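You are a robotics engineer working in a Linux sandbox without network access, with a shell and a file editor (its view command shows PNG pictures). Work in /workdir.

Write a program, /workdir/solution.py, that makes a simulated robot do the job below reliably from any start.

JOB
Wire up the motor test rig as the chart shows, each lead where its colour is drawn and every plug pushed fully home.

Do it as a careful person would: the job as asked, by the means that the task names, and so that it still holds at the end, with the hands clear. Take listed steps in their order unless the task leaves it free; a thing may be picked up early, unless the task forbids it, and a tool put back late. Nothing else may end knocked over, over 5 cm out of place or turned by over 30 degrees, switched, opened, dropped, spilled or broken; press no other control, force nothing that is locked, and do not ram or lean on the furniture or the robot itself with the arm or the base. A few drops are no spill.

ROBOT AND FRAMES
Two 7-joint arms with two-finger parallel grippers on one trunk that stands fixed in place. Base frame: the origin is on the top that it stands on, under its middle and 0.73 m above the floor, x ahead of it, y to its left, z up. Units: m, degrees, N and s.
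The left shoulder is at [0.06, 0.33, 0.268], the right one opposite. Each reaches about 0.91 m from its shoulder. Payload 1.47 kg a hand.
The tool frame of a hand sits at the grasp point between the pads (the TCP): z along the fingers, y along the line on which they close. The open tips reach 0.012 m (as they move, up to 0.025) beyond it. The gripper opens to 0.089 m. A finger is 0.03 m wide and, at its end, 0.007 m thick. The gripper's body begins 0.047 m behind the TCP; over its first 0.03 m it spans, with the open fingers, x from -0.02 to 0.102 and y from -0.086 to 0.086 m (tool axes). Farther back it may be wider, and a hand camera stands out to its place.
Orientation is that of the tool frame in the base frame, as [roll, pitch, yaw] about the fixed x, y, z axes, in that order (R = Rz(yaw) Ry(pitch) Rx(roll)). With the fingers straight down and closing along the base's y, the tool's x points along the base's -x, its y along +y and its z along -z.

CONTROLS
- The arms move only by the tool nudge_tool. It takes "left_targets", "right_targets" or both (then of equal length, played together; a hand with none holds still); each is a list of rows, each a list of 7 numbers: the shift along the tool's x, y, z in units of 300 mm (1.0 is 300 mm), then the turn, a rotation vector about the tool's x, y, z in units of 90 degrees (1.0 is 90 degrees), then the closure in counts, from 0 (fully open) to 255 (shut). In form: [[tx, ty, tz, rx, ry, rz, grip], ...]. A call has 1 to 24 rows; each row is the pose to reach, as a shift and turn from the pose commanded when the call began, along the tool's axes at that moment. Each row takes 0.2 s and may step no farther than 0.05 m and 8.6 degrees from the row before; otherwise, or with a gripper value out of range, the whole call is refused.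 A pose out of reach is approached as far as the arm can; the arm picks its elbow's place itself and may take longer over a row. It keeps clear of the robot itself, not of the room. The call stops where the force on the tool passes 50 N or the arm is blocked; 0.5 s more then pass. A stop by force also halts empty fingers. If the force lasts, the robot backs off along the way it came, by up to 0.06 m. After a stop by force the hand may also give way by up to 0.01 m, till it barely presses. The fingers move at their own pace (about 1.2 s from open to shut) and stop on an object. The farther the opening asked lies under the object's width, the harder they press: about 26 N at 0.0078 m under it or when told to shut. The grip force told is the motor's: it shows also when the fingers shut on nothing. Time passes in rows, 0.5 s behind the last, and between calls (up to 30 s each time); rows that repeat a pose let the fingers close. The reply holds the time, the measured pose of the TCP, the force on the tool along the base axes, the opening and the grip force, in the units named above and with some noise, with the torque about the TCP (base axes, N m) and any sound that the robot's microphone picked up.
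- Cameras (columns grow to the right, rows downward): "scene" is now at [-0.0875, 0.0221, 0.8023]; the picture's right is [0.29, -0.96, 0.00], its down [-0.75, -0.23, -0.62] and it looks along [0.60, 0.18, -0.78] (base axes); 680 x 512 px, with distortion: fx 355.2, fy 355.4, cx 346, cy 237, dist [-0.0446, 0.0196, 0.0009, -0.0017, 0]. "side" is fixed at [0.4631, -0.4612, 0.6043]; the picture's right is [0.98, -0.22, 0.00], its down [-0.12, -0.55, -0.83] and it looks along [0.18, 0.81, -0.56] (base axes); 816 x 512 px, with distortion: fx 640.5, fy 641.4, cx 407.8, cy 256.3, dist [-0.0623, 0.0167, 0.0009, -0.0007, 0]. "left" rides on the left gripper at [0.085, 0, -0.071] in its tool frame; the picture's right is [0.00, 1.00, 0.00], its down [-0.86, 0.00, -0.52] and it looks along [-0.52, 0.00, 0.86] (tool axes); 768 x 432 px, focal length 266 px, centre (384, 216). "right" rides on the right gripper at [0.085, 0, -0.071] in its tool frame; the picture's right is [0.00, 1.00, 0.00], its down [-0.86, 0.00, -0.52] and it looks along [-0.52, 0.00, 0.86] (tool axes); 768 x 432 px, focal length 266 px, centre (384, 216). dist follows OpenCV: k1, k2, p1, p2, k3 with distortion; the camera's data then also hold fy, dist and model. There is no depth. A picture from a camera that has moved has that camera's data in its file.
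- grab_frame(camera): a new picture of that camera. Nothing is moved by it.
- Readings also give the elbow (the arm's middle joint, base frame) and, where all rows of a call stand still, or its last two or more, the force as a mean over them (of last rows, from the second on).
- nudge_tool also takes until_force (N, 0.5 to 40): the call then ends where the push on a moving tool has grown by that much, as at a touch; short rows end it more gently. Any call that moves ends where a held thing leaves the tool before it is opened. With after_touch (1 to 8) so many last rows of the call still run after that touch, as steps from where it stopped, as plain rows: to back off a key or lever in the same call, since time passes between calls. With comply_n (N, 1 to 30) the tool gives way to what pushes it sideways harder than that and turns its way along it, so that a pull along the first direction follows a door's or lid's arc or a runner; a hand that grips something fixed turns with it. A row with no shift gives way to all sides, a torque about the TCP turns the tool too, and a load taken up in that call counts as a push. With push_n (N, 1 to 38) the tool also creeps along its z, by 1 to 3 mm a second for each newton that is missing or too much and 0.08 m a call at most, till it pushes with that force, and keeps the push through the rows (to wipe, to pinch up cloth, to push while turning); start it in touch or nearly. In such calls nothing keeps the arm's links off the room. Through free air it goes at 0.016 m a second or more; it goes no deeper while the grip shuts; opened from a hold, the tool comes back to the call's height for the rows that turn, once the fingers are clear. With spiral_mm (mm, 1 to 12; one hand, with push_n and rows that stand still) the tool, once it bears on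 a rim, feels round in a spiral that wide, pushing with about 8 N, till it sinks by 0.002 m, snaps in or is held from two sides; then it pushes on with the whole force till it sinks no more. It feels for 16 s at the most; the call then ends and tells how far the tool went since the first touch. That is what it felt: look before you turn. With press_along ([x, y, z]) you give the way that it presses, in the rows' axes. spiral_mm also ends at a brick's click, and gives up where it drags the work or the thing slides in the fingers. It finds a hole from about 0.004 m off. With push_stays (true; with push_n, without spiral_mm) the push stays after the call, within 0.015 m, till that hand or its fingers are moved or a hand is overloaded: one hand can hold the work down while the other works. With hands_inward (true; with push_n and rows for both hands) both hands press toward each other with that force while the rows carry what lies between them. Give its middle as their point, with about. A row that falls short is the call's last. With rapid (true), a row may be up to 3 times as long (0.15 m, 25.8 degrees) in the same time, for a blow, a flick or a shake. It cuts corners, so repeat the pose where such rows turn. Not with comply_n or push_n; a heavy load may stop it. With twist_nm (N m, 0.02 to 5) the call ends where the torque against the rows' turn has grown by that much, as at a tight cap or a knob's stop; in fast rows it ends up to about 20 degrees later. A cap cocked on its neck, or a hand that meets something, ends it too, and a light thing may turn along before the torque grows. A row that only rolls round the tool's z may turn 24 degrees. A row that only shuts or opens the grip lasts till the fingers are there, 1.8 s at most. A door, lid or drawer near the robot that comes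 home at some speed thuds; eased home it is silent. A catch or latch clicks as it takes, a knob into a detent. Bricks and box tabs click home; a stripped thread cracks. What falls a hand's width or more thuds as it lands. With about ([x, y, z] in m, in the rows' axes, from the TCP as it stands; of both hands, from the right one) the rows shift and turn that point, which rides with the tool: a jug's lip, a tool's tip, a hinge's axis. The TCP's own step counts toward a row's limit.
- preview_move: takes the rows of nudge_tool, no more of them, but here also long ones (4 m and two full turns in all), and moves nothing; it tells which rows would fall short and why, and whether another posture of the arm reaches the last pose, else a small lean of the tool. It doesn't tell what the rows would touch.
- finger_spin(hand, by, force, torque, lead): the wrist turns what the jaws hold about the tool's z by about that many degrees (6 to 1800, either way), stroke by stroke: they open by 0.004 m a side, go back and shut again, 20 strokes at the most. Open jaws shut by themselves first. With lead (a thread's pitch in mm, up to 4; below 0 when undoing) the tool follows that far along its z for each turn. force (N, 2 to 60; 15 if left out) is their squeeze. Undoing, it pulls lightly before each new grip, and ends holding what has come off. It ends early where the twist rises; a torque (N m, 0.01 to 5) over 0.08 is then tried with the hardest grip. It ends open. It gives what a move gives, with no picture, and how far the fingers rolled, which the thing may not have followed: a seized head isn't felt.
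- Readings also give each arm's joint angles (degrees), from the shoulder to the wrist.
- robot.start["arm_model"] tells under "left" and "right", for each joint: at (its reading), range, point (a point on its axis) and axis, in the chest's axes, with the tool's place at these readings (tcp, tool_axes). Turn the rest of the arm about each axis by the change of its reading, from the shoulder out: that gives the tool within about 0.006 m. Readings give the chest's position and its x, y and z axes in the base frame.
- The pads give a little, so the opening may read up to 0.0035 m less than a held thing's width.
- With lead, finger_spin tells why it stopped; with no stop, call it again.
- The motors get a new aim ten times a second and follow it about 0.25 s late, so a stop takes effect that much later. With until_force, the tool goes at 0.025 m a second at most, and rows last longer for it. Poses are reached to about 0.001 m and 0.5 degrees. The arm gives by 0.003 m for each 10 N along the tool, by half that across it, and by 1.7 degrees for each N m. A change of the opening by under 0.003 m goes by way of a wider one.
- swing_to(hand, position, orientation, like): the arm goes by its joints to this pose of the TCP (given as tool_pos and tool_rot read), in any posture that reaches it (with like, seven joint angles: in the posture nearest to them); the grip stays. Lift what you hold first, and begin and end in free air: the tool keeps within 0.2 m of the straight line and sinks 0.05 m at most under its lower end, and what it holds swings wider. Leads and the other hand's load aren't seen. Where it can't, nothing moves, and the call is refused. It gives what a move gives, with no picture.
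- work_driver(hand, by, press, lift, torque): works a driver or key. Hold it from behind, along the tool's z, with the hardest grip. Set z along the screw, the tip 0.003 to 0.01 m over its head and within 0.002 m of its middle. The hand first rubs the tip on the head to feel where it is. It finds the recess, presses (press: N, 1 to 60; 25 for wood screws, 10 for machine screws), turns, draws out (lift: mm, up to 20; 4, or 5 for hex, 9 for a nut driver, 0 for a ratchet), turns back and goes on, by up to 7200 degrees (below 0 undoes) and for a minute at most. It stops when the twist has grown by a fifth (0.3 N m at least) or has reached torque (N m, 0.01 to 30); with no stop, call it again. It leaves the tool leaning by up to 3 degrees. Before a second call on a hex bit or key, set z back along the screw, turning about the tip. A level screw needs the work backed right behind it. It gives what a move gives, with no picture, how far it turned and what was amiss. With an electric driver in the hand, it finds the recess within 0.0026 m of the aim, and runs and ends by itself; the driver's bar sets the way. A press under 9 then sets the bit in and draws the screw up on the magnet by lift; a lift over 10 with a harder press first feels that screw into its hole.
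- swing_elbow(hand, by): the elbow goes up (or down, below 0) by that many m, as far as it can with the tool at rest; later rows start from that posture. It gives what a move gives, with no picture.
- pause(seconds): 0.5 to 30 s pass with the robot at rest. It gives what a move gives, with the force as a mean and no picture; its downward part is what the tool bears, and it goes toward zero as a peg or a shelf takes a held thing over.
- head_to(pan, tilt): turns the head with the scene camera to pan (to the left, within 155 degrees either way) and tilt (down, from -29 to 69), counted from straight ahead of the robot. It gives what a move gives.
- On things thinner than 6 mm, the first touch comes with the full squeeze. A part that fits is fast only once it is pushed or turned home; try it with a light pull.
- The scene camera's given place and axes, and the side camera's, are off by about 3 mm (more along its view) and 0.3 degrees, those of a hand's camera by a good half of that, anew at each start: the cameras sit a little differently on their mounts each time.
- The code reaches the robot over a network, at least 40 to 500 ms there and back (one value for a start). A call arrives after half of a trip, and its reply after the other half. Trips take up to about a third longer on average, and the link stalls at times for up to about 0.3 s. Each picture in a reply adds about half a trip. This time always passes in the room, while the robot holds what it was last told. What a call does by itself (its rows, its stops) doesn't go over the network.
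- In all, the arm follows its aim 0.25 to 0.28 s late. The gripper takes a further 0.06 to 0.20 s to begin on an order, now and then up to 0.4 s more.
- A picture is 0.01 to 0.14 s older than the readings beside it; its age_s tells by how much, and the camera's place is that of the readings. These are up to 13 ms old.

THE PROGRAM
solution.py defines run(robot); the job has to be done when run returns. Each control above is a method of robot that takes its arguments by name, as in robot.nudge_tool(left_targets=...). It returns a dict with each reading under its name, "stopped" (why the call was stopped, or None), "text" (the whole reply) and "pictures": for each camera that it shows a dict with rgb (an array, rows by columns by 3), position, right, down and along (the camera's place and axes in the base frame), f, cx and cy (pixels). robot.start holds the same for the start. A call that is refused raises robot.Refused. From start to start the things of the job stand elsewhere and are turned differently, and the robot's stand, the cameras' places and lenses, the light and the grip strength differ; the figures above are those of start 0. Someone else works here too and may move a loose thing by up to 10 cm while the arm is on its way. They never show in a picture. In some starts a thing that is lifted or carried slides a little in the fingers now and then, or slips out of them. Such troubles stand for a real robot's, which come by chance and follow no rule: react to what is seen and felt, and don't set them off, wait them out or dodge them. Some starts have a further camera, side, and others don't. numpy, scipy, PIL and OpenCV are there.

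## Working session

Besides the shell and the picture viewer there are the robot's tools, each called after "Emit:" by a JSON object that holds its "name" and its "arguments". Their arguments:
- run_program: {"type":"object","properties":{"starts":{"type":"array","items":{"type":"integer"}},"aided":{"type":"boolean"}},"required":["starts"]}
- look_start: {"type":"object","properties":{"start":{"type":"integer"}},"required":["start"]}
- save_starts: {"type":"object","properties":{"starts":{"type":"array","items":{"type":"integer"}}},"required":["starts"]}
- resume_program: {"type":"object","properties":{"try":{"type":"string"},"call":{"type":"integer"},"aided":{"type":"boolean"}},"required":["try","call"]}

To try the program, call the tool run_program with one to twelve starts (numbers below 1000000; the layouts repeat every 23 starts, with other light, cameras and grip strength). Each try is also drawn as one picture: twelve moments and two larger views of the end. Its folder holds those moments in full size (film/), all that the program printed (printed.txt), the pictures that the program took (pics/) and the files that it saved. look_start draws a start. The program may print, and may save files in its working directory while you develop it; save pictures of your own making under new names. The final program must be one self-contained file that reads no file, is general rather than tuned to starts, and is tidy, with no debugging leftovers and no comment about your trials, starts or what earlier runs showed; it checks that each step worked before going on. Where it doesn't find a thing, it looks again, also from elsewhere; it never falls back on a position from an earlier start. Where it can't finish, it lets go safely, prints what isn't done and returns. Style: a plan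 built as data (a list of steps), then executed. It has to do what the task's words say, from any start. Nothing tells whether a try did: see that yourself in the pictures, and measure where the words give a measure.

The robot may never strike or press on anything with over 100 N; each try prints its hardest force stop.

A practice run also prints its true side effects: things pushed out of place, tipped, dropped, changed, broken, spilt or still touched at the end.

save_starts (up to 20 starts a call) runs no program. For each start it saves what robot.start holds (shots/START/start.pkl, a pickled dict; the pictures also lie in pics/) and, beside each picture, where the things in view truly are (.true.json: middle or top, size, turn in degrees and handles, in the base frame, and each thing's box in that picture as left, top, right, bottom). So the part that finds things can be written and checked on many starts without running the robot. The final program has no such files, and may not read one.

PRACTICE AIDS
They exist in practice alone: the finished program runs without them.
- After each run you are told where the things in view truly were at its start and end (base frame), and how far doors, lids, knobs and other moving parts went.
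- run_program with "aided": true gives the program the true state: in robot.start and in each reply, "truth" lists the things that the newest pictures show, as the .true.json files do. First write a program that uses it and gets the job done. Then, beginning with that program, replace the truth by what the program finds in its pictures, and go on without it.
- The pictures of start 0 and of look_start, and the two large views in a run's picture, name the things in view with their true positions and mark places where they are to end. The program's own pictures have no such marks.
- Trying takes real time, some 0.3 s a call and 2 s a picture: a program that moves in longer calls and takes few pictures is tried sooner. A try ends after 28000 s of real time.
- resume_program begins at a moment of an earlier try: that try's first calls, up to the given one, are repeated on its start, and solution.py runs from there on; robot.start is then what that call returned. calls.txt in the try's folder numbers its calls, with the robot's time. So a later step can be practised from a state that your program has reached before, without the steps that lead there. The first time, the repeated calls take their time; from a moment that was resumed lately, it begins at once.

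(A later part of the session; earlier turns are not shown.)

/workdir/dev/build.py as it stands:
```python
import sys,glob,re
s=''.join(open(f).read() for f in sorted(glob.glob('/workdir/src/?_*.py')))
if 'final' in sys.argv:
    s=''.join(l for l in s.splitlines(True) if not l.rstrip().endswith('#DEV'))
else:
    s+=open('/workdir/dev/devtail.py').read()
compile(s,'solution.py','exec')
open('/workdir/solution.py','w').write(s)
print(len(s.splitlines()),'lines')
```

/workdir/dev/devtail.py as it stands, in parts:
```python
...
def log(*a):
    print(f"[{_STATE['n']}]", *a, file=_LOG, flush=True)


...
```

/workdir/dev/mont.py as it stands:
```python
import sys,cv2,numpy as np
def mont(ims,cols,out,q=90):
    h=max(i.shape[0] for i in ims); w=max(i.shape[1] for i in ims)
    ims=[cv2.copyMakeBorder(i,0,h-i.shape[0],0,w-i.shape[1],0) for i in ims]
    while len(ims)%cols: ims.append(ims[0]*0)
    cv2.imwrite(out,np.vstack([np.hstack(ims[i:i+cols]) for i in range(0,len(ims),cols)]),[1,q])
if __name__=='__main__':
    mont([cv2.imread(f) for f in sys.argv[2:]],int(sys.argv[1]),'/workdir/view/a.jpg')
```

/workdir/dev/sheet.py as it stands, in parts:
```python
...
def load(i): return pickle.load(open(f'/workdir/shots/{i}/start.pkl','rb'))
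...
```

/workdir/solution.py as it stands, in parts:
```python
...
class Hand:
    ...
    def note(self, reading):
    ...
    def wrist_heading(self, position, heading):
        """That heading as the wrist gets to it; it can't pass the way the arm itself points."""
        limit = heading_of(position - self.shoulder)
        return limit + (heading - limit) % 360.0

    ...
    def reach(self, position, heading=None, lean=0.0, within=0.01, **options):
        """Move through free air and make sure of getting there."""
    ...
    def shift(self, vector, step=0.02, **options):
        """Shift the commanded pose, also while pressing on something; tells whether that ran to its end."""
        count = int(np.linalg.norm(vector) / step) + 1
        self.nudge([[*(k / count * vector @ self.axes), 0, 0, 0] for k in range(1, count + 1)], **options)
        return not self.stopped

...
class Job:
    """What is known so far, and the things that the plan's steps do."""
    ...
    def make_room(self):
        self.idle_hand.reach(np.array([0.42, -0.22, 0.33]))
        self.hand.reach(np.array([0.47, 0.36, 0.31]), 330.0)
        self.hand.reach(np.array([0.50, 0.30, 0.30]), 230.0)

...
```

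View /workdir/runs/010_start0/film.png

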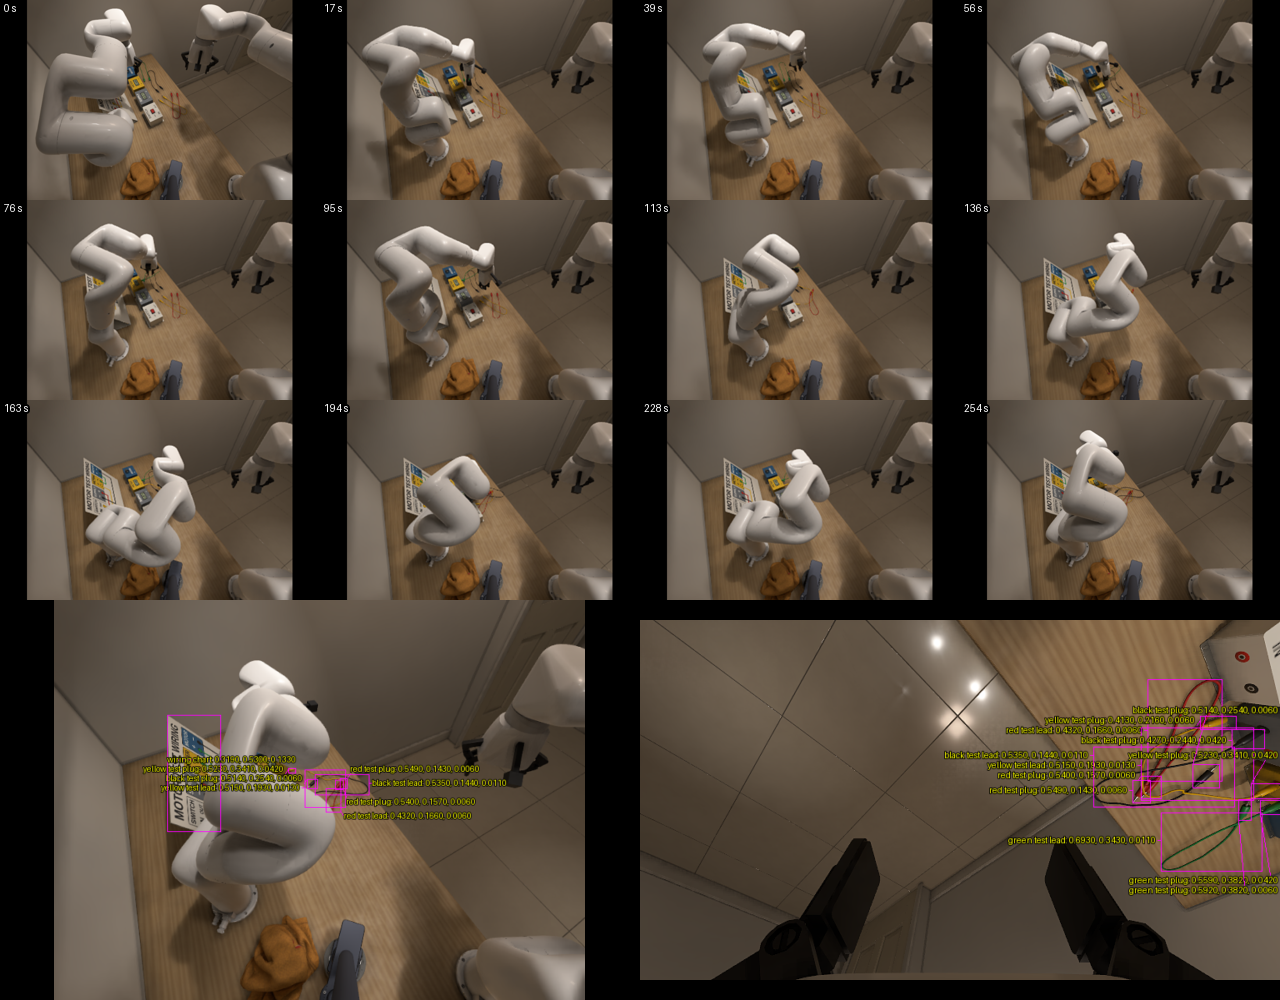

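```bash
cd /workdir && for s in 0 3 8 14; do echo == $s; grep -E '^\[' runs/010_start$s/log.txt | grep -v -E 'spiral|rig ' | cut -c1-150 | sed 's/truth err//; s/\([0-9]\.[0-9]\{4\}\)[0-9]*/\1/g' | awk '{printf "%s%s", ($0 ~ /spotted/ ? "\n" : " | "), $0}' | sed 's/\[[0-9]*\] //g; s/tilt 90 //g; s/op 0.011[0-9]//g; s/ \[0.0, 0.011\]//g;s/\[0.0, 0.011\]//g; s/ r0.0//g'; echo; done
```

```text
== 0

green [5, 6] spotted ['(101,79,5.5 h215 s0.97)', '(109,37,5.5 h215 s0.97)'] | fitted (102,78,5.7 h214 r-0.9 s1.00) room 0.0025 clutter 22.5  ahead 0.5 side 1.4 z -0.2 | grasped 0.0274 0.0113 | in hand [-9.5  0.1 21.3]  | in hand [-10.4   0.2  21.4]  | first push 0.0166 False | second push [0.0008 0.0005 0.0005] True
green spotted ['(112,31,5.5 h195 s0.90)'] | fitted (111,32,5.5 h197 r-0.1 s1.00) room -0.033 clutter 0.0  ahead 0.3 side 0.9 z -0.5 | TROUBLE green the plug can't be got at
yellow [1, 4] spotted ['(-91,97,5.5 h65 s0.99)', '(-112,57,5.5 h75 s0.97)'] | fitted (-91,95,6.1 h66 r-0.8 s1.00) room inf clutter 0.0  ahead -0.5 side -0.0 z 0.3 | grasped 0.028 0.0114 | in hand [-9.7 -0.3 22.4] tilt 88  | in hand [-9.  -0.4 22.2] tilt 88  | first push 0.0083 False | second push [0.0004 0.003  0.0008] False | TROUBLE yellow the plug didn't snap home
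yellow [1, 4] spotted ['(-121,14,5.5 h105 s0.99)', '(49,11,5.5 h125 s0.86)'] | fitted (-122,15,5.5 h104 r-1.2 s0.89) room -0.0326 clutter 0.0  ahead -1.8 side -0.1 z -0.3 | TROUBLE yellow the plug can't be got at
black [2, 7] spotted ['(-35,86,5.5 h245 s0.85)', '(-17,126,5.5 h245 s0.71)'] | fitted (-18,125,11.2 h243 r11.4 s0.62) room 0.0719 clutter 110.25  ahead -5.1 side 1.2 z 3.2 | grasped 0.0288 0.0108 | in hand [-39.4   3.7  44.7] op 0.0019 | in hand [ 15.4 -60.6  83. ] op 0.0023 | TROUBLE black the plug isn't in the hand
black [2, 7] spotted ['(-47,139,5.5 h245 s0.94)', '(-37,87,5.5 h245 s0.93)'] | fitted (-47,140,5.3 h246 s0.93) room inf clutter 76.5  ahead 0.7 side 0.4 z -0.7 | grasped 0.0295 0.0112 | in hand [-8.3  0.3 24.3]  | in hand [-8.5  0.5 23.8]  | first push 0.0136 False | second push [0.     0.0022 0.0015] False | TROUBLE black the plug didn't snap home
red [0, 3] spotted ['(-75,164,5.5 h345 s0.76)', '(-83,186,5.5 h325 s0.66)'] | fitted (-81,177,5.4 h326 r-0.8 s0.54) room inf clutter 366.75  ahead -4.0 side 2.6 z -0.4 | grasped 0.0375 0.0 | in hand [ 1.6  8.7 43.3] op 0.0 | in hand [85.8 35.4 83.2] op 0.0 | TROUBLE red the plug isn't in the hand
red [0, 3] spotted ['(-71,164,5.5 h345 s0.74)', '(-79,186,5.5 h325 s0.70)'] | fitted (-76,180,5.4 h337 r-33.0 s0.45) room inf clutter 342.0  ahead 0.3 side 0.7 z 4.9 | TROUBLE red the plug can't be got at
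== 3

green [5, 6] spotted ['(114,76,5.5 h245 s0.91)', '(102,36,5.5 h245 s0.90)'] | fitted (113,75,5.5 h242 r-0.4 s1.00) room -0.0329 clutter 0.0  ahead 0.9 side 0.0 z -0.4 | TROUBLE green the plug can't be got at
green [5, 6] spotted ['(114,76,5.5 h245 s0.91)', '(103,35,5.5 h245 s0.91)'] | fitted (113,75,5.5 h242 s1.00) room -0.033 clutter 0.0  ahead 0.8 side 0.0 z -0.5 | TROUBLE green the plug can't be got at
yellow [1, 4] spotted ['(-49,45,5.5 h45 s0.97)', '(-44,82,5.5 h55 s0.93)'] | fitted (-43,84,6.6 h50 r2.5 s1.00) room 0.0023 clutter 0.0  ahead -1.0 side 0.4 z 0.2 | grasped 0.0283 0.0115 | in hand [-10.7   0.3  22.6]  | in hand [-11.2  -0.   21.6]  | first push 0.0163 False | second push [-0.      0.0005  0.0007] True
yellow spotted ['(7,9,5.5 h65 s0.84)'] | fitted (5,10,7.3 h63 r4.1 s0.36) room -0.0698 clutter 0.0  ahead -6.1 side -1.0 z 0.6 | TROUBLE yellow the plug can't be got at
black [2, 7] spotted ['(11,208,5.5 h215 s0.94)', '(16,167,5.5 h215 s0.91)'] | fitted (11,211,5.3 h219 s0.93) room inf clutter 0.0  ahead 0.4 side 0.6 z -0.7 | grasped 0.0266 0.0112 | in hand [-8.7  0.  21.5]  | in hand [-8.6  0.8 21.3]  | first push 0.0137 False | second push [0.0008 0.0015 0.0004] False | TROUBLE black the plug didn't snap home
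black [2, 7] spotted ['(40,147,5.5 h105 s0.89)', '(-109,11,5.5 h135 s0.62)'] | fitted (41,149,5.4 h101 r-0.0 s0.97) room inf clutter 0.0  ahead -1.0 side 0.6 z -0.6 | grasped 0.0259 0.0112 | in hand [-9.8 -0.2 20.7]  | in hand [-9.9 -0.3 20.6]  | first push 0.0101 False | second push [ 0.0004  0.0047 -0.0003] False | TROUBLE black the plug didn't snap home
red [0, 3] spotted ['(-87,200,5.5 h15 s0.99)', '(-42,169,5.5 h15 s0.96)'] | fitted (-86,199,5.5 h17 r-1.1 s0.97) room inf clutter 0.0  ahead -1.2 side -0.2 z -0.3 | grasped 0.0272 0.0114 | in hand [-8.9 -0.  22.4]  | in hand [-8.9 -0.2 22.2]  | first push 0.0051 False | second push [0.0005 0.0002 0.    ] True
red spotted ['(-24,186,5.5 h355 s0.92)'] | fitted (-26,186,5.4 h351 r-0.6 s0.97) room inf clutter 0.0  ahead -0.9 side -1.1 z -0.5 | grasped 0.0271 0.0113 | in hand [-10.5  -0.2  21.5]  | in hand [-10.6   0.   22.2]  | first push 0.0145 False | second push [ 0.0007 -0.001  -0.0005] True
== 8

green [5, 6] spotted ['(50,105,5.5 h225 s0.98)', '(45,63,5.5 h225 s0.94)'] | fitted (48,107,5.5 h229 r-1.3 s1.00) room inf clutter 31.5  ahead -0.7 side 0.3 z -0.3 tilt 89 [0.0, 0.012] | grasped 0.0283 0.011 | in hand [-7.7  0.3 23.1] tilt 89 op 0.011 | in hand [-7.6  0.4 22.6] tilt 89 op 0.011 | first push 0.0135 False | second push [-0.0009  0.0028  0.0017] False | TROUBLE green the plug didn't snap home
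green [5, 6] spotted ['(45,63,5.5 h225 s0.93)', '(107,12,5.5 h135 s0.84)'] | fitted (45,65,5.5 h230 s1.00) room -0.033 clutter 0.0  ahead -1.0 side -0.1 z -0.5 | TROUBLE green the plug can't be got at
yellow [1, 4] spotted ['(-15,90,5.5 h45 s0.98)', '(-17,48,5.5 h45 s0.97)'] | fitted (-15,89,5.5 h47 s1.00) room 0.002 clutter 0.0  ahead 0.8 side 0.1 z -0.5 | grasped 0.0253 0.0115 | in hand [-8.8 -0.4 19.4]  | in hand [-8.1  0.2 20. ]  | first push 0.0141 False | second push [-0.001   0.0013  0.0012] False | TROUBLE yellow the plug didn't snap home
yellow [1, 4] spotted ['(-21,34,5.5 h115 s0.94)', '(45,12,5.5 h135 s0.90)'] | fitted (-22,32,5.5 h119 r-0.2 s1.00) room 0.0701 clutter 0.0  ahead 0.2 side 0.0 z -0.5 | grasped 0.0268 0.011 | in hand [-9.2  0.5 21.3] op 0.011 | in hand [-10.    0.2  20.9] op 0.011 | first push 0.0057 False | second push [-0.0007  0.0006  0.0003] True
black [2, 7] spotted ['(-18,134,5.5 h75 s0.88)', '(-70,157,5.5 h245 s0.84)'] | fitted (-60,155,5.4 h245 r-2.5 s0.67) room inf clutter 290.25  ahead -7.2 side -2.5 z -0.2 tilt 91 | grasped 0.0348 0.0026 | in hand [  3.  -12.8  79.4] op 0.0026 | in hand [ 69.8 -47.   80.5] op 0.0026 | TROUBLE black the plug isn't in the hand
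black [2, 7] spotted ['(-52,157,5.5 h265 s0.67)', '(-70,150,5.5 h225 s0.66)'] | fitted (-68,149,7.3 h224 r4.0 s0.49) room inf clutter 256.5  ahead -0.9 side -0.8 z 0.6 | TROUBLE black the plug can't be got at
red [0, 3] spotted ['(-110,176,5.5 h45 s0.98)', '(-112,134,5.5 h45 s0.74)'] | fitted (-110,175,5.4 h46 r-0.0 s1.00) room inf clutter 0.0  ahead -0.0 side -0.3 z -0.6 | grasped 0.0287 0.011 | in hand [-8.4 -0.4 22.7] op 0.011 | in hand [-8.6  0.3 21.9] op 0.011 | first push 0.0139 False | second push [-0.0012 -0.0001 -0.0003] True
red spotted ['(-140,114,5.5 h175 s0.87)'] | fitted (-137,117,5.5 h178 r-31.8 s0.59) room inf clutter 76.5  ahead -0.7 side -1.6 z 4.8 | grasped 0.0379 0.0031 | in hand [-8.2  2.3 80.6] op 0.0026 | in hand [ 57.  -90.7  79.8] op 0.0028 | TROUBLE red the plug isn't in the hand
== 14

green [5, 6] spotted ['(-52,138,5.5 h245 s0.92)', '(-43,179,5.5 h245 s0.91)'] | fitted (-42,177,6.3 h240 s1.00) room inf clutter 0.0  ahead -0.0 side -0.3 z 0.3 | grasped 0.0294 0.0111 | in hand [-9.  -0.1 23.5]  | in hand [-9.2  0.3 24.2]  | first push 0.0052 False | second push [ 0.0002 -0.      0.0018] True
green spotted ['(-54,138,5.5 h245 s0.92)'] | fitted (-53,136,5.5 h241 r-0.8 s1.00) room inf clutter 0.0  ahead -0.4 side 0.2 z -0.4 | grasped 0.0268 0.0113 | in hand [-10.8  -0.3  21.2]  | in hand [-11.2  -0.1  21.3]  | first push 0.0107 False | second push [0.0001 0.0035 0.0009] False | TROUBLE green the plug didn't snap home
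yellow [1, 4] spotted ['(-39,80,5.5 h45 s0.98)', '(-39,39,5.5 h45 s0.98)'] | fitted (-38,80,5.5 h45 s1.00) room 0.002 clutter 0.0  ahead -0.2 side -0.1 z -0.5 | grasped 0.0277 0.0113 | in hand [-11.8  -1.   20.8] tilt 91  | in hand [-11.    0.2  22. ]  | first push 0.0168 False | second push [-0.001   0.0009  0.001 ] True
yellow spotted ['(10,15,5.5 h55 s0.94)'] | fitted (12,14,7.4 h54 r0.6 s0.61) room -0.0685 clutter 18.0  ahead -1.6 side -0.8 z 1.3 | TROUBLE yellow the plug can't be got at
black [2, 7] spotted ['(84,98,5.5 h225 s0.95)', '(83,137,5.5 h225 s0.93)'] | fitted (83,136,5.3 h223 s0.95) room inf clutter 0.0  ahead 0.0 side -0.4 z -0.7 | grasped 0.0264 0.0111 | in hand [-6.4 -0.2 21.1]  | in hand [-6.6  0.2 21.8] tilt 92  | first push 0.0107 False | second push [ 0.0004 -0.001  -0.0004] True
black spotted ['(87,84,5.5 h195 s0.89)'] | fitted (87,85,5.3 h201 s0.90) room 0.0698 clutter 0.0  ahead -0.9 side -0.1 z -0.7 [-0.002, 0.013] | grasped 0.0265 0.0114 | in hand [-11.5  -0.   21.3]  | in hand [-11.4   0.1  20.9]  | first push 0.0118 False | second push [-0.0007  0.0079  0.0012] False | TROUBLE black the plug didn't snap home
red [0, 3] spotted ['(-67,167,5.5 h355 s0.98)', '(-148,185,5.5 h5 s0.96)'] | fitted (-145,184,5.4 h11 s1.00) room inf clutter 0.0  ahead 0.2 side -0.5 z -0.6 | grasped 0.0254 0.0113 | in hand [-7.2 -0.2 19.7]  | in hand [-8.   0.1 20. ]  | first push 0.0085 False | second push [ 0.0003  0.0021 -0.0002] False | TROUBLE red the plug didn't snap home
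red [0, 3] spotted ['(-59,171,5.5 h355 s0.98)', '(-47,12,5.5 h135 s0.76)'] | fitted (-58,170,5.4 h359 r-0.0 s0.98) room 0.0264 clutter 67.5  ahead -0.2 side -0.1 z -0.6 | grasped 0.0296 0.0112 | in hand [-8.9 -0.7 25.4]  | in hand [-56.9   1.   44.5] op 0.0084 | TROUBLE red the plug isn't in the hand
```

```bash
cd /workdir && ls runs/010_start0/pics | head -20 | tr '\n' ' '; cat > dev/fk.py <<'EOF'
import numpy as np,pickle
from scipy.spatial.transform import Rotation as Rot
AM=pickle.load(open('/workdir/shots/0/start.pkl','rb'))['arm_model']['left']
def fk(q):
    R=np.eye(3); t=np.array([0,0,0.268]); pts=[]; axes=[]
    for p,a,q0,qq in zip(AM['point'],AM['axis'],AM['at'],q):
        P=R@p+t; A=R@a; pts.append(P); axes.append(A)
        D=Rot.from_rotvec(A/np.linalg.norm(A)*np.radians(qq-q0)).as_matrix(); R=D@R; t=D@(t-P)+P
    return np.array(pts),np.array(axes),R@AM['tcp']+t,R@np.array(AM['tool_axes']).T
EOF
python3 - <<'EOF'
import sys,re,glob,json; sys.path.insert(0,'/workdir/dev')
from fk import *
np.set_printoptions(precision=2,suppress=True,linewidth=200)
for s in (0,3,14):
    print('==',s); last=None
    for l in open(f'/workdir/runs/010_start{s}/log.txt'):
        m=re.match(r'\s+\.(\d+) look J (.*)',l)
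        if not m: continue
        q=eval(m[2]); P,A,t,R=fk(q)
        if int(m[1])%3==0 or True:
            if s==0: print(m[1],np.round(q).astype(int),'elbow',P[3],'wrist',P[4])
EOF
```

```text
000_left.json 000_left.png 000_right.json 000_right.png 000_scene.json 000_scene.png 000_side.json 000_side.png 006_left.json 006_left.png 009_left.json 009_left.png 011_left.json 011_left.png 013_left.json 013_left.png 016_left.json 016_left.png 018_left.json 018_left.png == 0
5 [-24 -10  28 120  13  62 -46] elbow [0.07 0.31 0.56] wrist [0.41 0.29 0.51]
7 [-14  30  26  94 -26  83 -24] elbow [0.25 0.35 0.5 ] wrist [0.57 0.27 0.39]
9 [-27  23  23 105 -11  54  -4] elbow [0.21 0.39 0.52] wrist [0.53 0.4  0.38]
11 [-32   6  38 128  -6  47 -71] elbow [0.14 0.34 0.55] wrist [0.44 0.3  0.38]
13 [-16  14  46 118 -17  77  -7] elbow [0.17 0.32 0.54] wrist [0.44 0.15 0.4 ]
15 [-25  -6  40 140   6  45   2] elbow [0.08 0.3  0.56] wrist [0.37 0.24 0.38]
17 [ -3 -18  36 149  14  46 -63] elbow [0.01 0.3  0.56] wrist [0.28 0.17 0.38]
20 [-13  26  37  99 -30 109 -14] elbow [0.23 0.34 0.51] wrist [0.53 0.19 0.41]
22 [-31 -13  29 136  29  46 -66] elbow [0.05 0.3  0.56] wrist [0.38 0.33 0.44]
24 [-40   8  38 126 -13  42  42] elbow [0.14 0.36 0.55] wrist [0.45 0.36 0.38]
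26 [-27  23  39 108 -26  50  60] elbow [0.21 0.37 0.52] wrist [0.52 0.28 0.39]
28 [-34  27  38 102 -19  58  46] elbow [0.22 0.4  0.51] wrist [0.55 0.36 0.39]
36 [-33  33  36 103 -24  52  48] elbow [0.24 0.41 0.49] wrist [0.55 0.37 0.33]
38 [-46  35  51 109 -34  53 -23] elbow [0.22 0.44 0.49] wrist [0.53 0.37 0.33]
51 [-116   26  118  138  -14   40  -34] elbow [0.06 0.44 0.54] wrist [0.38 0.37 0.42]
53 [-127  -11  115  128   15   40   -8] elbow [0.15 0.3  0.55] wrist [0.44 0.39 0.38]
55 [-117  -18  118  123   20   43    4] elbow [0.15 0.25 0.54] wrist [0.46 0.29 0.38]
57 [-138  -28  126  107   27   59   -9] elbow [0.21 0.25 0.51] wrist [0.53 0.35 0.39]
60 [-122   22  123  138   -8   41  -39] elbow [0.05 0.42 0.55] wrist [0.38 0.36 0.43]
62 [-44  30  64 111 -22  58 -86] elbow [0.21 0.41 0.51] wrist [0.51 0.26 0.39]
64 [-95  20 106 138 -14  51 -94] elbow [0.1  0.42 0.55] wrist [0.39 0.3  0.39]
66 [ -91   -7  110  129    8   50 -101] elbow [0.11 0.28 0.56] wrist [0.41 0.19 0.39]
72 [ -99  -17  119  132   23   42 -110] elbow [0.12 0.23 0.54] wrist [0.4  0.18 0.33]
74 [-118  -36  116  117   42   53  -70] elbow [0.19 0.18 0.49] wrist [0.49 0.27 0.33]
85 [-68 -25  62 135  48  54 -79] elbow [0.06 0.22 0.54] wrist [0.39 0.31 0.44]
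87 [-66 -22  69 139  36  52 -97] elbow [0.07 0.23 0.55] wrist [0.38 0.28 0.39]
89 [-38 -48  50 158  49  64 -99] elbow [-0.07  0.18  0.49] wrist [0.26 0.24 0.39]
91 [-56 -37  70 142  41  60 -88] elbow [0.01 0.17 0.51] wrist [0.34 0.19 0.39]
94 [-70 -27  63 134  49  56 -80] elbow [0.07 0.21 0.54] wrist [0.39 0.31 0.44]
96 [-81 -62  83 126  58  73  41] elbow [0.07 0.07 0.41] wrist [0.41 0.16 0.38]
98 [-102  -64   94   98   58   78   50] elbow [0.16 0.08 0.39] wrist [0.51 0.11 0.38]
100 [-102  -57   92  110   59   77   38] elbow [0.16 0.1  0.43] wrist [0.5  0.2  0.39]
108 [-106  -62  103  113   68   68   31] elbow [0.18 0.09 0.4 ] wrist [0.5 0.2 0.3]
111 [-82 -40  96 133  50  54 -64] elbow [0.09 0.13 0.49] wrist [0.4  0.18 0.33]
116 [-72 -28  64 134  51  58 -81] elbow [0.07 0.2  0.54] wrist [0.39 0.31 0.44]
118 [-77 -65  82 125  60  76  44] elbow [0.05 0.06 0.4 ] wrist [0.4  0.13 0.38]
120 [-99 -66  93  97  60  80  52] elbow [0.15 0.07 0.38] wrist [0.5  0.09 0.38]
122 [-97 -59  91 110  61  79  40] elbow [0.14 0.09 0.42] wrist [0.49 0.17 0.39]
131 [-100  -62   97  112   66   74   39] elbow [0.16 0.08 0.4 ] wrist [0.49 0.17 0.33]
133 [-81 -43  94 133  53  57 -66] elbow [0.08 0.12 0.48] wrist [0.39 0.18 0.34]
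147 [-73 -29  65 133  52  59 -82] elbow [0.07 0.2  0.53] wrist [0.39 0.31 0.44]
150 [-99 -72  88  88  67  99 138] elbow [0.15 0.06 0.36] wrist [0.5  0.03 0.4 ]
152 [-115  -72   90   80   67   98  128] elbow [0.23 0.1  0.36] wrist [0.57 0.12 0.4 ]
154 [-93 -73  84 107  72  91 124] elbow [0.13 0.05 0.36] wrist [0.47 0.11 0.39]
162 [-93 -77  93 113  80  82 122] elbow [0.13 0.05 0.33] wrist [0.47 0.12 0.3 ]
165 [-92 -55  94 126  62  68 -76] elbow [0.12 0.09 0.43] wrist [0.44 0.2  0.34]
170 [-84 -44  69 133  64  71 -89] elbow [0.09 0.14 0.49] wrist [0.39 0.3  0.44]
173 [-100  -78   83   87   73  103  135] elbow [0.16 0.06 0.34] wrist [0.5  0.03 0.4 ]
175 [-116  -78   85   79   72  102  127] elbow [0.23 0.1  0.34] wrist [0.58 0.12 0.4 ]
177 [-95 -79  80 106  77  96 122] elbow [0.14 0.05 0.33] wrist [0.48 0.11 0.39]
180 [-84 -46  69 132  65  72 -89] elbow [0.09 0.13 0.49] wrist [0.39 0.3  0.44]
== 3
== 14
```

```bash
cd /workdir && ls runs/010_start0/film | tr '\n' ' '; python3 - <<'EOF'
import cv2,glob,sys
sys.path.insert(0,'dev')
from mont import mont
fs=sorted(glob.glob('runs/010_start0/film/*'))
fs=[f for f in fs if f.endswith(('png','jpg'))]
ims=[cv2.imread(fs[i]) for i in (1,2,3,4,5,6,7,11)]
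print(ims[0].shape)
mont([i[120:470,100:440] for i in ims],4,'view/a.jpg')
EOF
```

```text
00_0s.png 01_17s.png 02_39s.png 03_56s.png 04_76s.png 05_95s.png 06_113s.png 07_136s.png 08_163s.png 09_194s.png 10_228s.png 11_254s.png (400, 640, 3)
```

View /workdir/view/a.jpg

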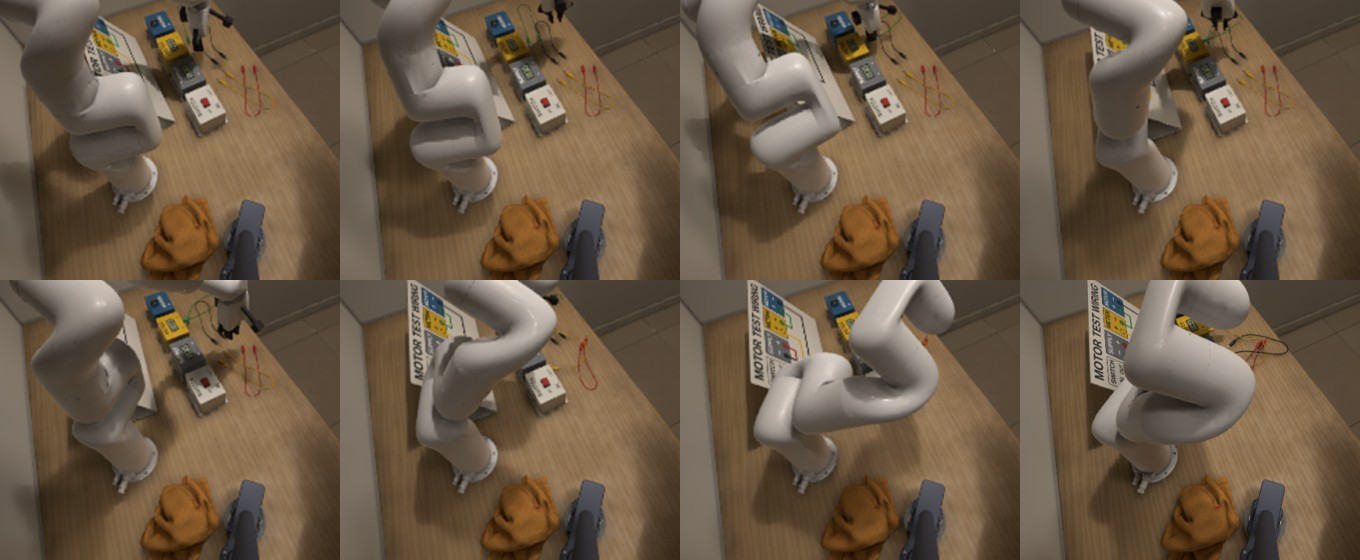

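```bash
cd /workdir && cat > dev/pics.py <<'EOF'
# usage: pics.py RUNDIR cols [ov | look call numbers...]  -> view/a.jpg
import sys,glob,re,cv2,json,numpy as np
sys.path.insert(0,'/workdir/dev')
from mont import mont
def looks(d):
    ns=[int(m[1]) for l in open(d+'/log.txt') if (m:=re.match(r'\s+\.(\d+) look',l))]
    fs=[f for f in sorted(glob.glob(d+'/pics/*_left.png')+glob.glob(d+'/pics/*_right.png')) if not f.split('/')[-1].startswith('000')]
    return dict(zip(ns,fs))
if __name__=='__main__':
    ims=[]
    for arg in sys.argv[2:]:
        d,sel=arg.split(':'); d=glob.glob(f'/workdir/runs/{d}')[0]; L=looks(d)
        if sel=='ov': ns=[n for n,f in L.items() if json.load(open(f[:-3]+'json'))['position'][2]>0.29 and n>20]
        elif sel=='last': ns=[max(L)]
        else: ns=[max(n for n in L if n<=int(x)) for x in sel.split(',')]
        for n in ns:
            im=cv2.imread(L[n]); 
            g=np.clip(130/np.median(im[...,2]),1,2); im=np.clip(im*g,0,255).astype(np.uint8)
            if json.load(open(L[n][:-3]+'json'))['position'][2]>0.29: im=cv2.resize(im[0:300,110:643],None,fx=1.2,fy=1.2,interpolation=cv2.INTER_CUBIC)
            im=np.ascontiguousarray(im); cv2.putText(im,f"{d.split('start')[1]}:{n}",(5,20),0,0.7,(255,255,255),2); ims.append(im)
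    mont(ims,int(sys.argv[1]),'/workdir/view/a.jpg')
EOF
python3 dev/pics.py 3 010_start0:ov
```

```text
(no output)
```

View /workdir/view/a.jpg

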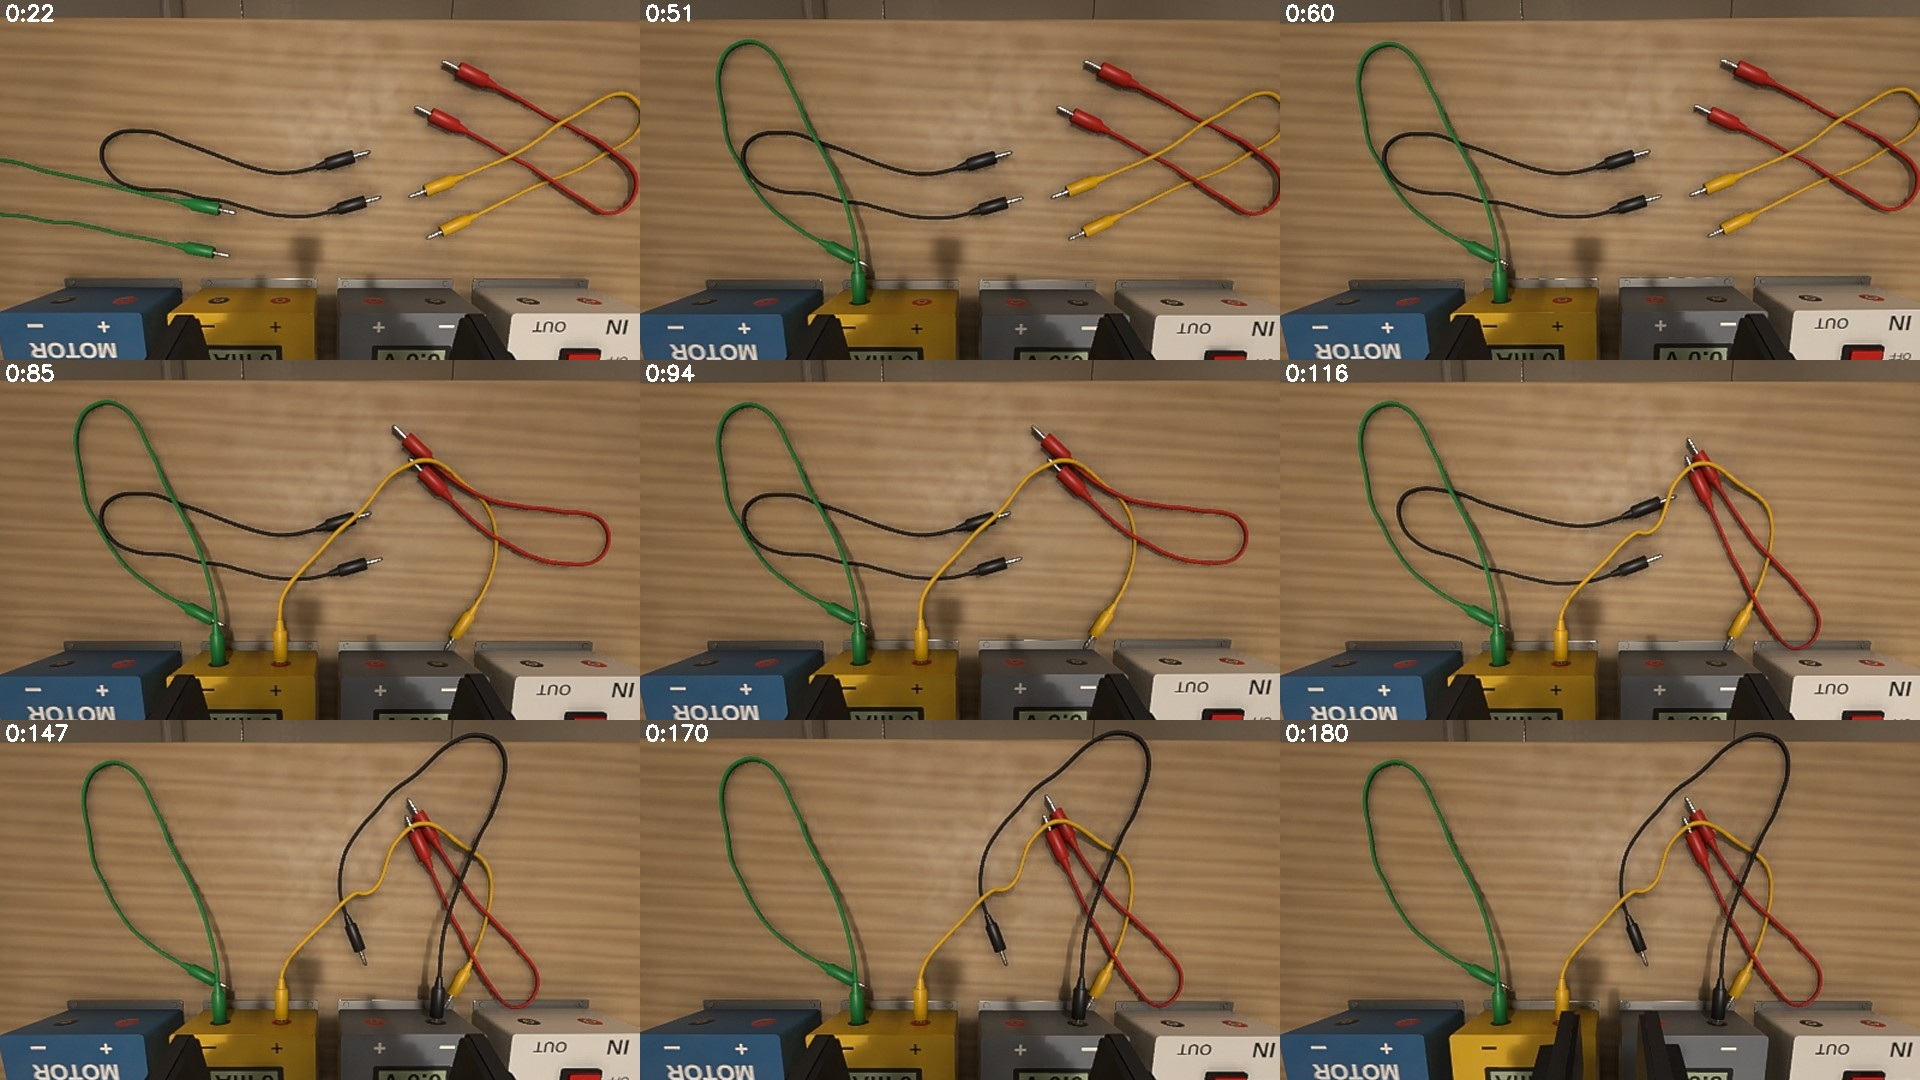

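```bash
cd /workdir
python3 dev/build.py && cat >> solution.py <<'EOF'


def run(robot):
    job = Job(robot); job.make_room(); h = job.hand
    W = lambda u, n, z: np.array([(u + n) / 2 ** .5, (u - n) / 2 ** .5, z])
    def J(tag): log(tag, h.reading["left_joint angles"], h.reading["left_elbow"], h.position, h.reading["time"], h.stopped)
    def up():
        try:
            h.note(robot.swing_elbow(hand="left", by=0.2)); J("   elbow")
        except robot.Refused as e: log("refused", e)
    poses = [(W(.55,.184,.28),135,-10),(W(.41,.135,.15),135,-20),(W(.57,.135,.15),135,-20),(W(.73,.135,.15),135,-20),(W(.65,.23,.15),135,-20),(W(.49,.23,.15),135,-20),
             (W(.69,.196,.145),215,0),(W(.69,.196,.05),215,0),(W(.69,.196,.087),215,0),(W(.664,.185,.087),135,0),(W(.664,.16,.064),135,0),(W(.664,.16,.145),135,0),
             (W(.41,.135,.15),135,-20),(W(.57,.135,.15),135,-20),(W(.73,.135,.15),135,-20),(W(.65,.23,.15),135,-20),(W(.49,.23,.15),135,-20),(W(.46,.3,.087),10,0),(W(.34,.185,.087),135,0),(W(.34,.16,.064),135,0),(W(.34,.16,.15),135,0)]
    for use in (True, False):
        for p, hd, l in poses:
            h.reach(p, h.wrist_heading(p, hd), l); J("move")
            if use: up()
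    up(); up()
    h.reach(W(.34,.16,.064),135,0)
    h.shift(np.array([-.707,.707,0])*0.04, until_force=5); log(h.reading["text"])
    h.shift(np.zeros(3)); J('rest')
    h.shift(np.array([-.707,.707,0])*-0.02); J('back')
EOF
```

```text
791 lines
```

Emit:
{"name": "run_program", "arguments": {"starts": [0], "aided": true}}

```text
start 0: the program ran to its end; ended at 118 s after 72 calls; force stops 0; side effects: none; picture: runs/011_start0/film.png
truly, at the start (base frame, m): red test lead middle [0.423, 0.081, 0.005]; red test plug middle [0.536, 0.098, 0.006], turned 176.0 degrees; red test plug middle [0.525, 0.139, 0.006], turned -154.0 degrees; yellow test lead middle [0.427, 0.08, 0.004]; yellow test plug middle [0.483, 0.181, 0.006], turned 73.0 degrees; yellow test plug middle [0.444, 0.195, 0.006], turned -176.0 degrees; green test lead middle [0.719, 0.436, 0.002]; green test plug middle [0.619, 0.345, 0.006], turned 50.0 degrees; green test plug middle [0.596, 0.38, 0.006], turned 33.0 degrees; black test lead middle [0.638, 0.324, 0.002]; black test plug middle [0.561, 0.225, 0.006], turned 84.0 degrees; black test plug middle [0.524, 0.245, 0.006], turned 44.0 degrees; wiring chart middle [0.337, 0.504, 0.133], turned 46.0 degrees
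truly, at the end (base frame, m): red test lead middle [0.423, 0.081, 0.005]; red test plug middle [0.536, 0.098, 0.006], turned 176.0 degrees; red test plug middle [0.525, 0.139, 0.006], turned -154.0 degrees; yellow test lead middle [0.427, 0.08, 0.004]; yellow test plug middle [0.483, 0.181, 0.006], turned 73.0 degrees; yellow test plug middle [0.444, 0.195, 0.006], turned -176.0 degrees; green test lead middle [0.719, 0.436, 0.002]; green test plug middle [0.619, 0.345, 0.006], turned 50.0 degrees; green test plug middle [0.596, 0.38, 0.006], turned 33.0 degrees; black test lead middle [0.638, 0.324, 0.002]; black test plug middle [0.561, 0.225, 0.006], turned 84.0 degrees; black test plug middle [0.524, 0.245, 0.006], turned 44.0 degrees; wiring chart middle [0.337, 0.504, 0.133], turned 46.0 degrees; orange t-shirt middle [-0.049, 0.143, 0.032], its own corners (two of the hem, then the upper outer ends) [[0.004, 0.202, 0.001], [-0.041, 0.145, 0.001], [-0.153, 0.178, 0.001], [0.044, 0.128, 0.001]], the middle of its top edge [-0.124, 0.1, 0.005], 20% lying open
```

```bash
cd /workdir && d=$(ls -d runs/011*); grep -E '^\[' $d/log.txt | python3 -c "
import sys,re
for l in sys.stdin:
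    m=re.match(r'\[\d+\] +(\w+) (\[.*?\]) (\[.*?\]) (\[.*?\]) (\S+) (.*)',l)
    if m: q=eval(m[2]); print(m[1][0],[round(x) for x in q[:3]],round(eval(m[3])[2],3),m[5],'' if m[6]=='None' else m[6][:60],end='\n' if m[1]=='elbow' else ' | ')
    else: print(l[:200])
"; tail -8 $d/log.txt | cut -c1-300; grep stopped $d/log.txt | tail -1
```

```text
m [-24, -10, 28] 0.564 9.6  | e [-24, -10, 28] 0.564 10.5 
m [-7, -31, 30] 0.541 12.3  | e [0, -29, 22] 0.546 13.4 
m [-10, -7, 8] 0.568 15.0  | e [-10, -7, 8] 0.568 16.0 
m [-16, 15, 2] 0.537 18.2  | e [-16, 15, 2] 0.537 19.1 
m [-6, 14, 6] 0.54 20.5  | e [-6, 14, 6] 0.54 21.5 
m [3, -3, 13] 0.561 23.7  | e [3, -3, 13] 0.561 24.6 
m [-2, 23, 0] 0.517 27.5  | e [-2, 23, 0] 0.517 28.4 
m [-2, 32, 0] 0.489 29.8  | e [-2, 32, 0] 0.491 30.7 
m [-2, 28, 0] 0.503 32.3  | e [-2, 28, 0] 0.503 33.3 
m [-13, 24, 14] 0.516 36.1  | e [-13, 24, 14] 0.515 37.0 
m [-15, 24, 13] 0.515 38.6  | e [-15, 24, 13] 0.515 39.6 
m [-16, 16, 14] 0.538 40.6  | e [-16, 16, 14] 0.538 41.6 
m [0, -30, 23] 0.545 43.6  | e [0, -30, 22] 0.544 44.5 
m [-11, -7, 10] 0.566 46.9  | e [-11, -7, 10] 0.566 47.9 
m [-18, 16, 3] 0.536 49.5  | e [-17, 15, 3] 0.537 50.5 
m [-7, 15, 7] 0.538 51.9  | e [-7, 14, 7] 0.54 52.8 
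m [2, -3, 14] 0.563 54.4  | e [2, -3, 14] 0.563 55.4 
m [4, 22, 22] 0.52 59.2  | e [4, 22, 22] 0.52 60.1 
m [18, -3, 18] 0.562 64.7  | e [18, -3, 18] 0.562 65.7 
m [18, -3, 18] 0.563 66.5  | e [18, -3, 18] 0.563 67.5 
m [18, -16, 16] 0.566 68.7  | e [18, -16, 16] 0.566 69.6 
m [8, -8, -2] 0.564 71.7  | m [18, -28, 3] 0.552 73.5  | m [14, -7, -15] 0.565 75.9  | m [4, 17, -20] 0.535 77.6  | m [14, 15, -15] 0.54 79.0  | m [24, -3, -8] 0.563 81.4  | m [14, 24, -19] 0.516 84.5  | m [12, 33, -16] 0.487 85.9  | m [13, 29, -17] 0.501 86.8  | m [4, 23, -5] 0.516 89.4  | m [2, 24, -6] 0.515 90.4  | m [2, 15, -6] 0.538 91.7  | m [16, -28, 5] 0.552 93.8  | m [12, -7, -13] 0.565 95.4  | m [3, 16, -18] 0.533 97.6  | m [13, 15, -14] 0.539 99.1  | m [23, -2, -7] 0.565 101.5  | m [23, 21, 2] 0.524 105.4  | m [37, -2, -2] 0.564 109.2  | m [37, -3, -2] 0.563 110.1  | m [40, -16, -5] 0.564 111.4  | e [40, -16, -5] 0.565 112.3 
e [40, -16, -5] 0.565 113.3 
[47] time: 116.8

r [39, -8, -5] 0.567 117.6  | b [39, -4, -5] 0.561 118.4  | chest position: [-0.0, 0.0002, 0.2681]
chest axes: [[1.0, 0.0, 0.0], [0.0, 1.0, 0.0], [0.0, 0.0, 1.0]]
head pan, tilt: [17.0, 51.3]
stopped in row 2 (left hand): the force on the tool changed by as much as was asked; the commanded pose now lies on the row's line, as far along as the tool got
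  .48 t117.6 unz [339.5 129.9  63. ] h135.1 l0.2 F [-0.6  0.6 -0.6] op 0.0887   
[48] rest [39.0, -8.1, -5.4, 157.5, -2.0, 30.7, -9.6] [0.0727, 0.3237, 0.5666] [0.3319 0.1482 0.063 ] 117.6 None
  .49 t118.4 unz [340.1 149.3  62.8] h135.1 l0.3 F [-0.1 -0.2 -0.8] op 0.0887   
[49] back [39.4, -4.5, -5.1, 153.7, -1.2, 31.1, -9.5] [0.085, 0.3139, 0.561] [0.3461 0.1349 0.0628] 118.4 None
stopped in row 2 (left hand): the force on the tool changed by as much as was asked; the commanded pose now lies on the row's line, as far along as the tool got
```

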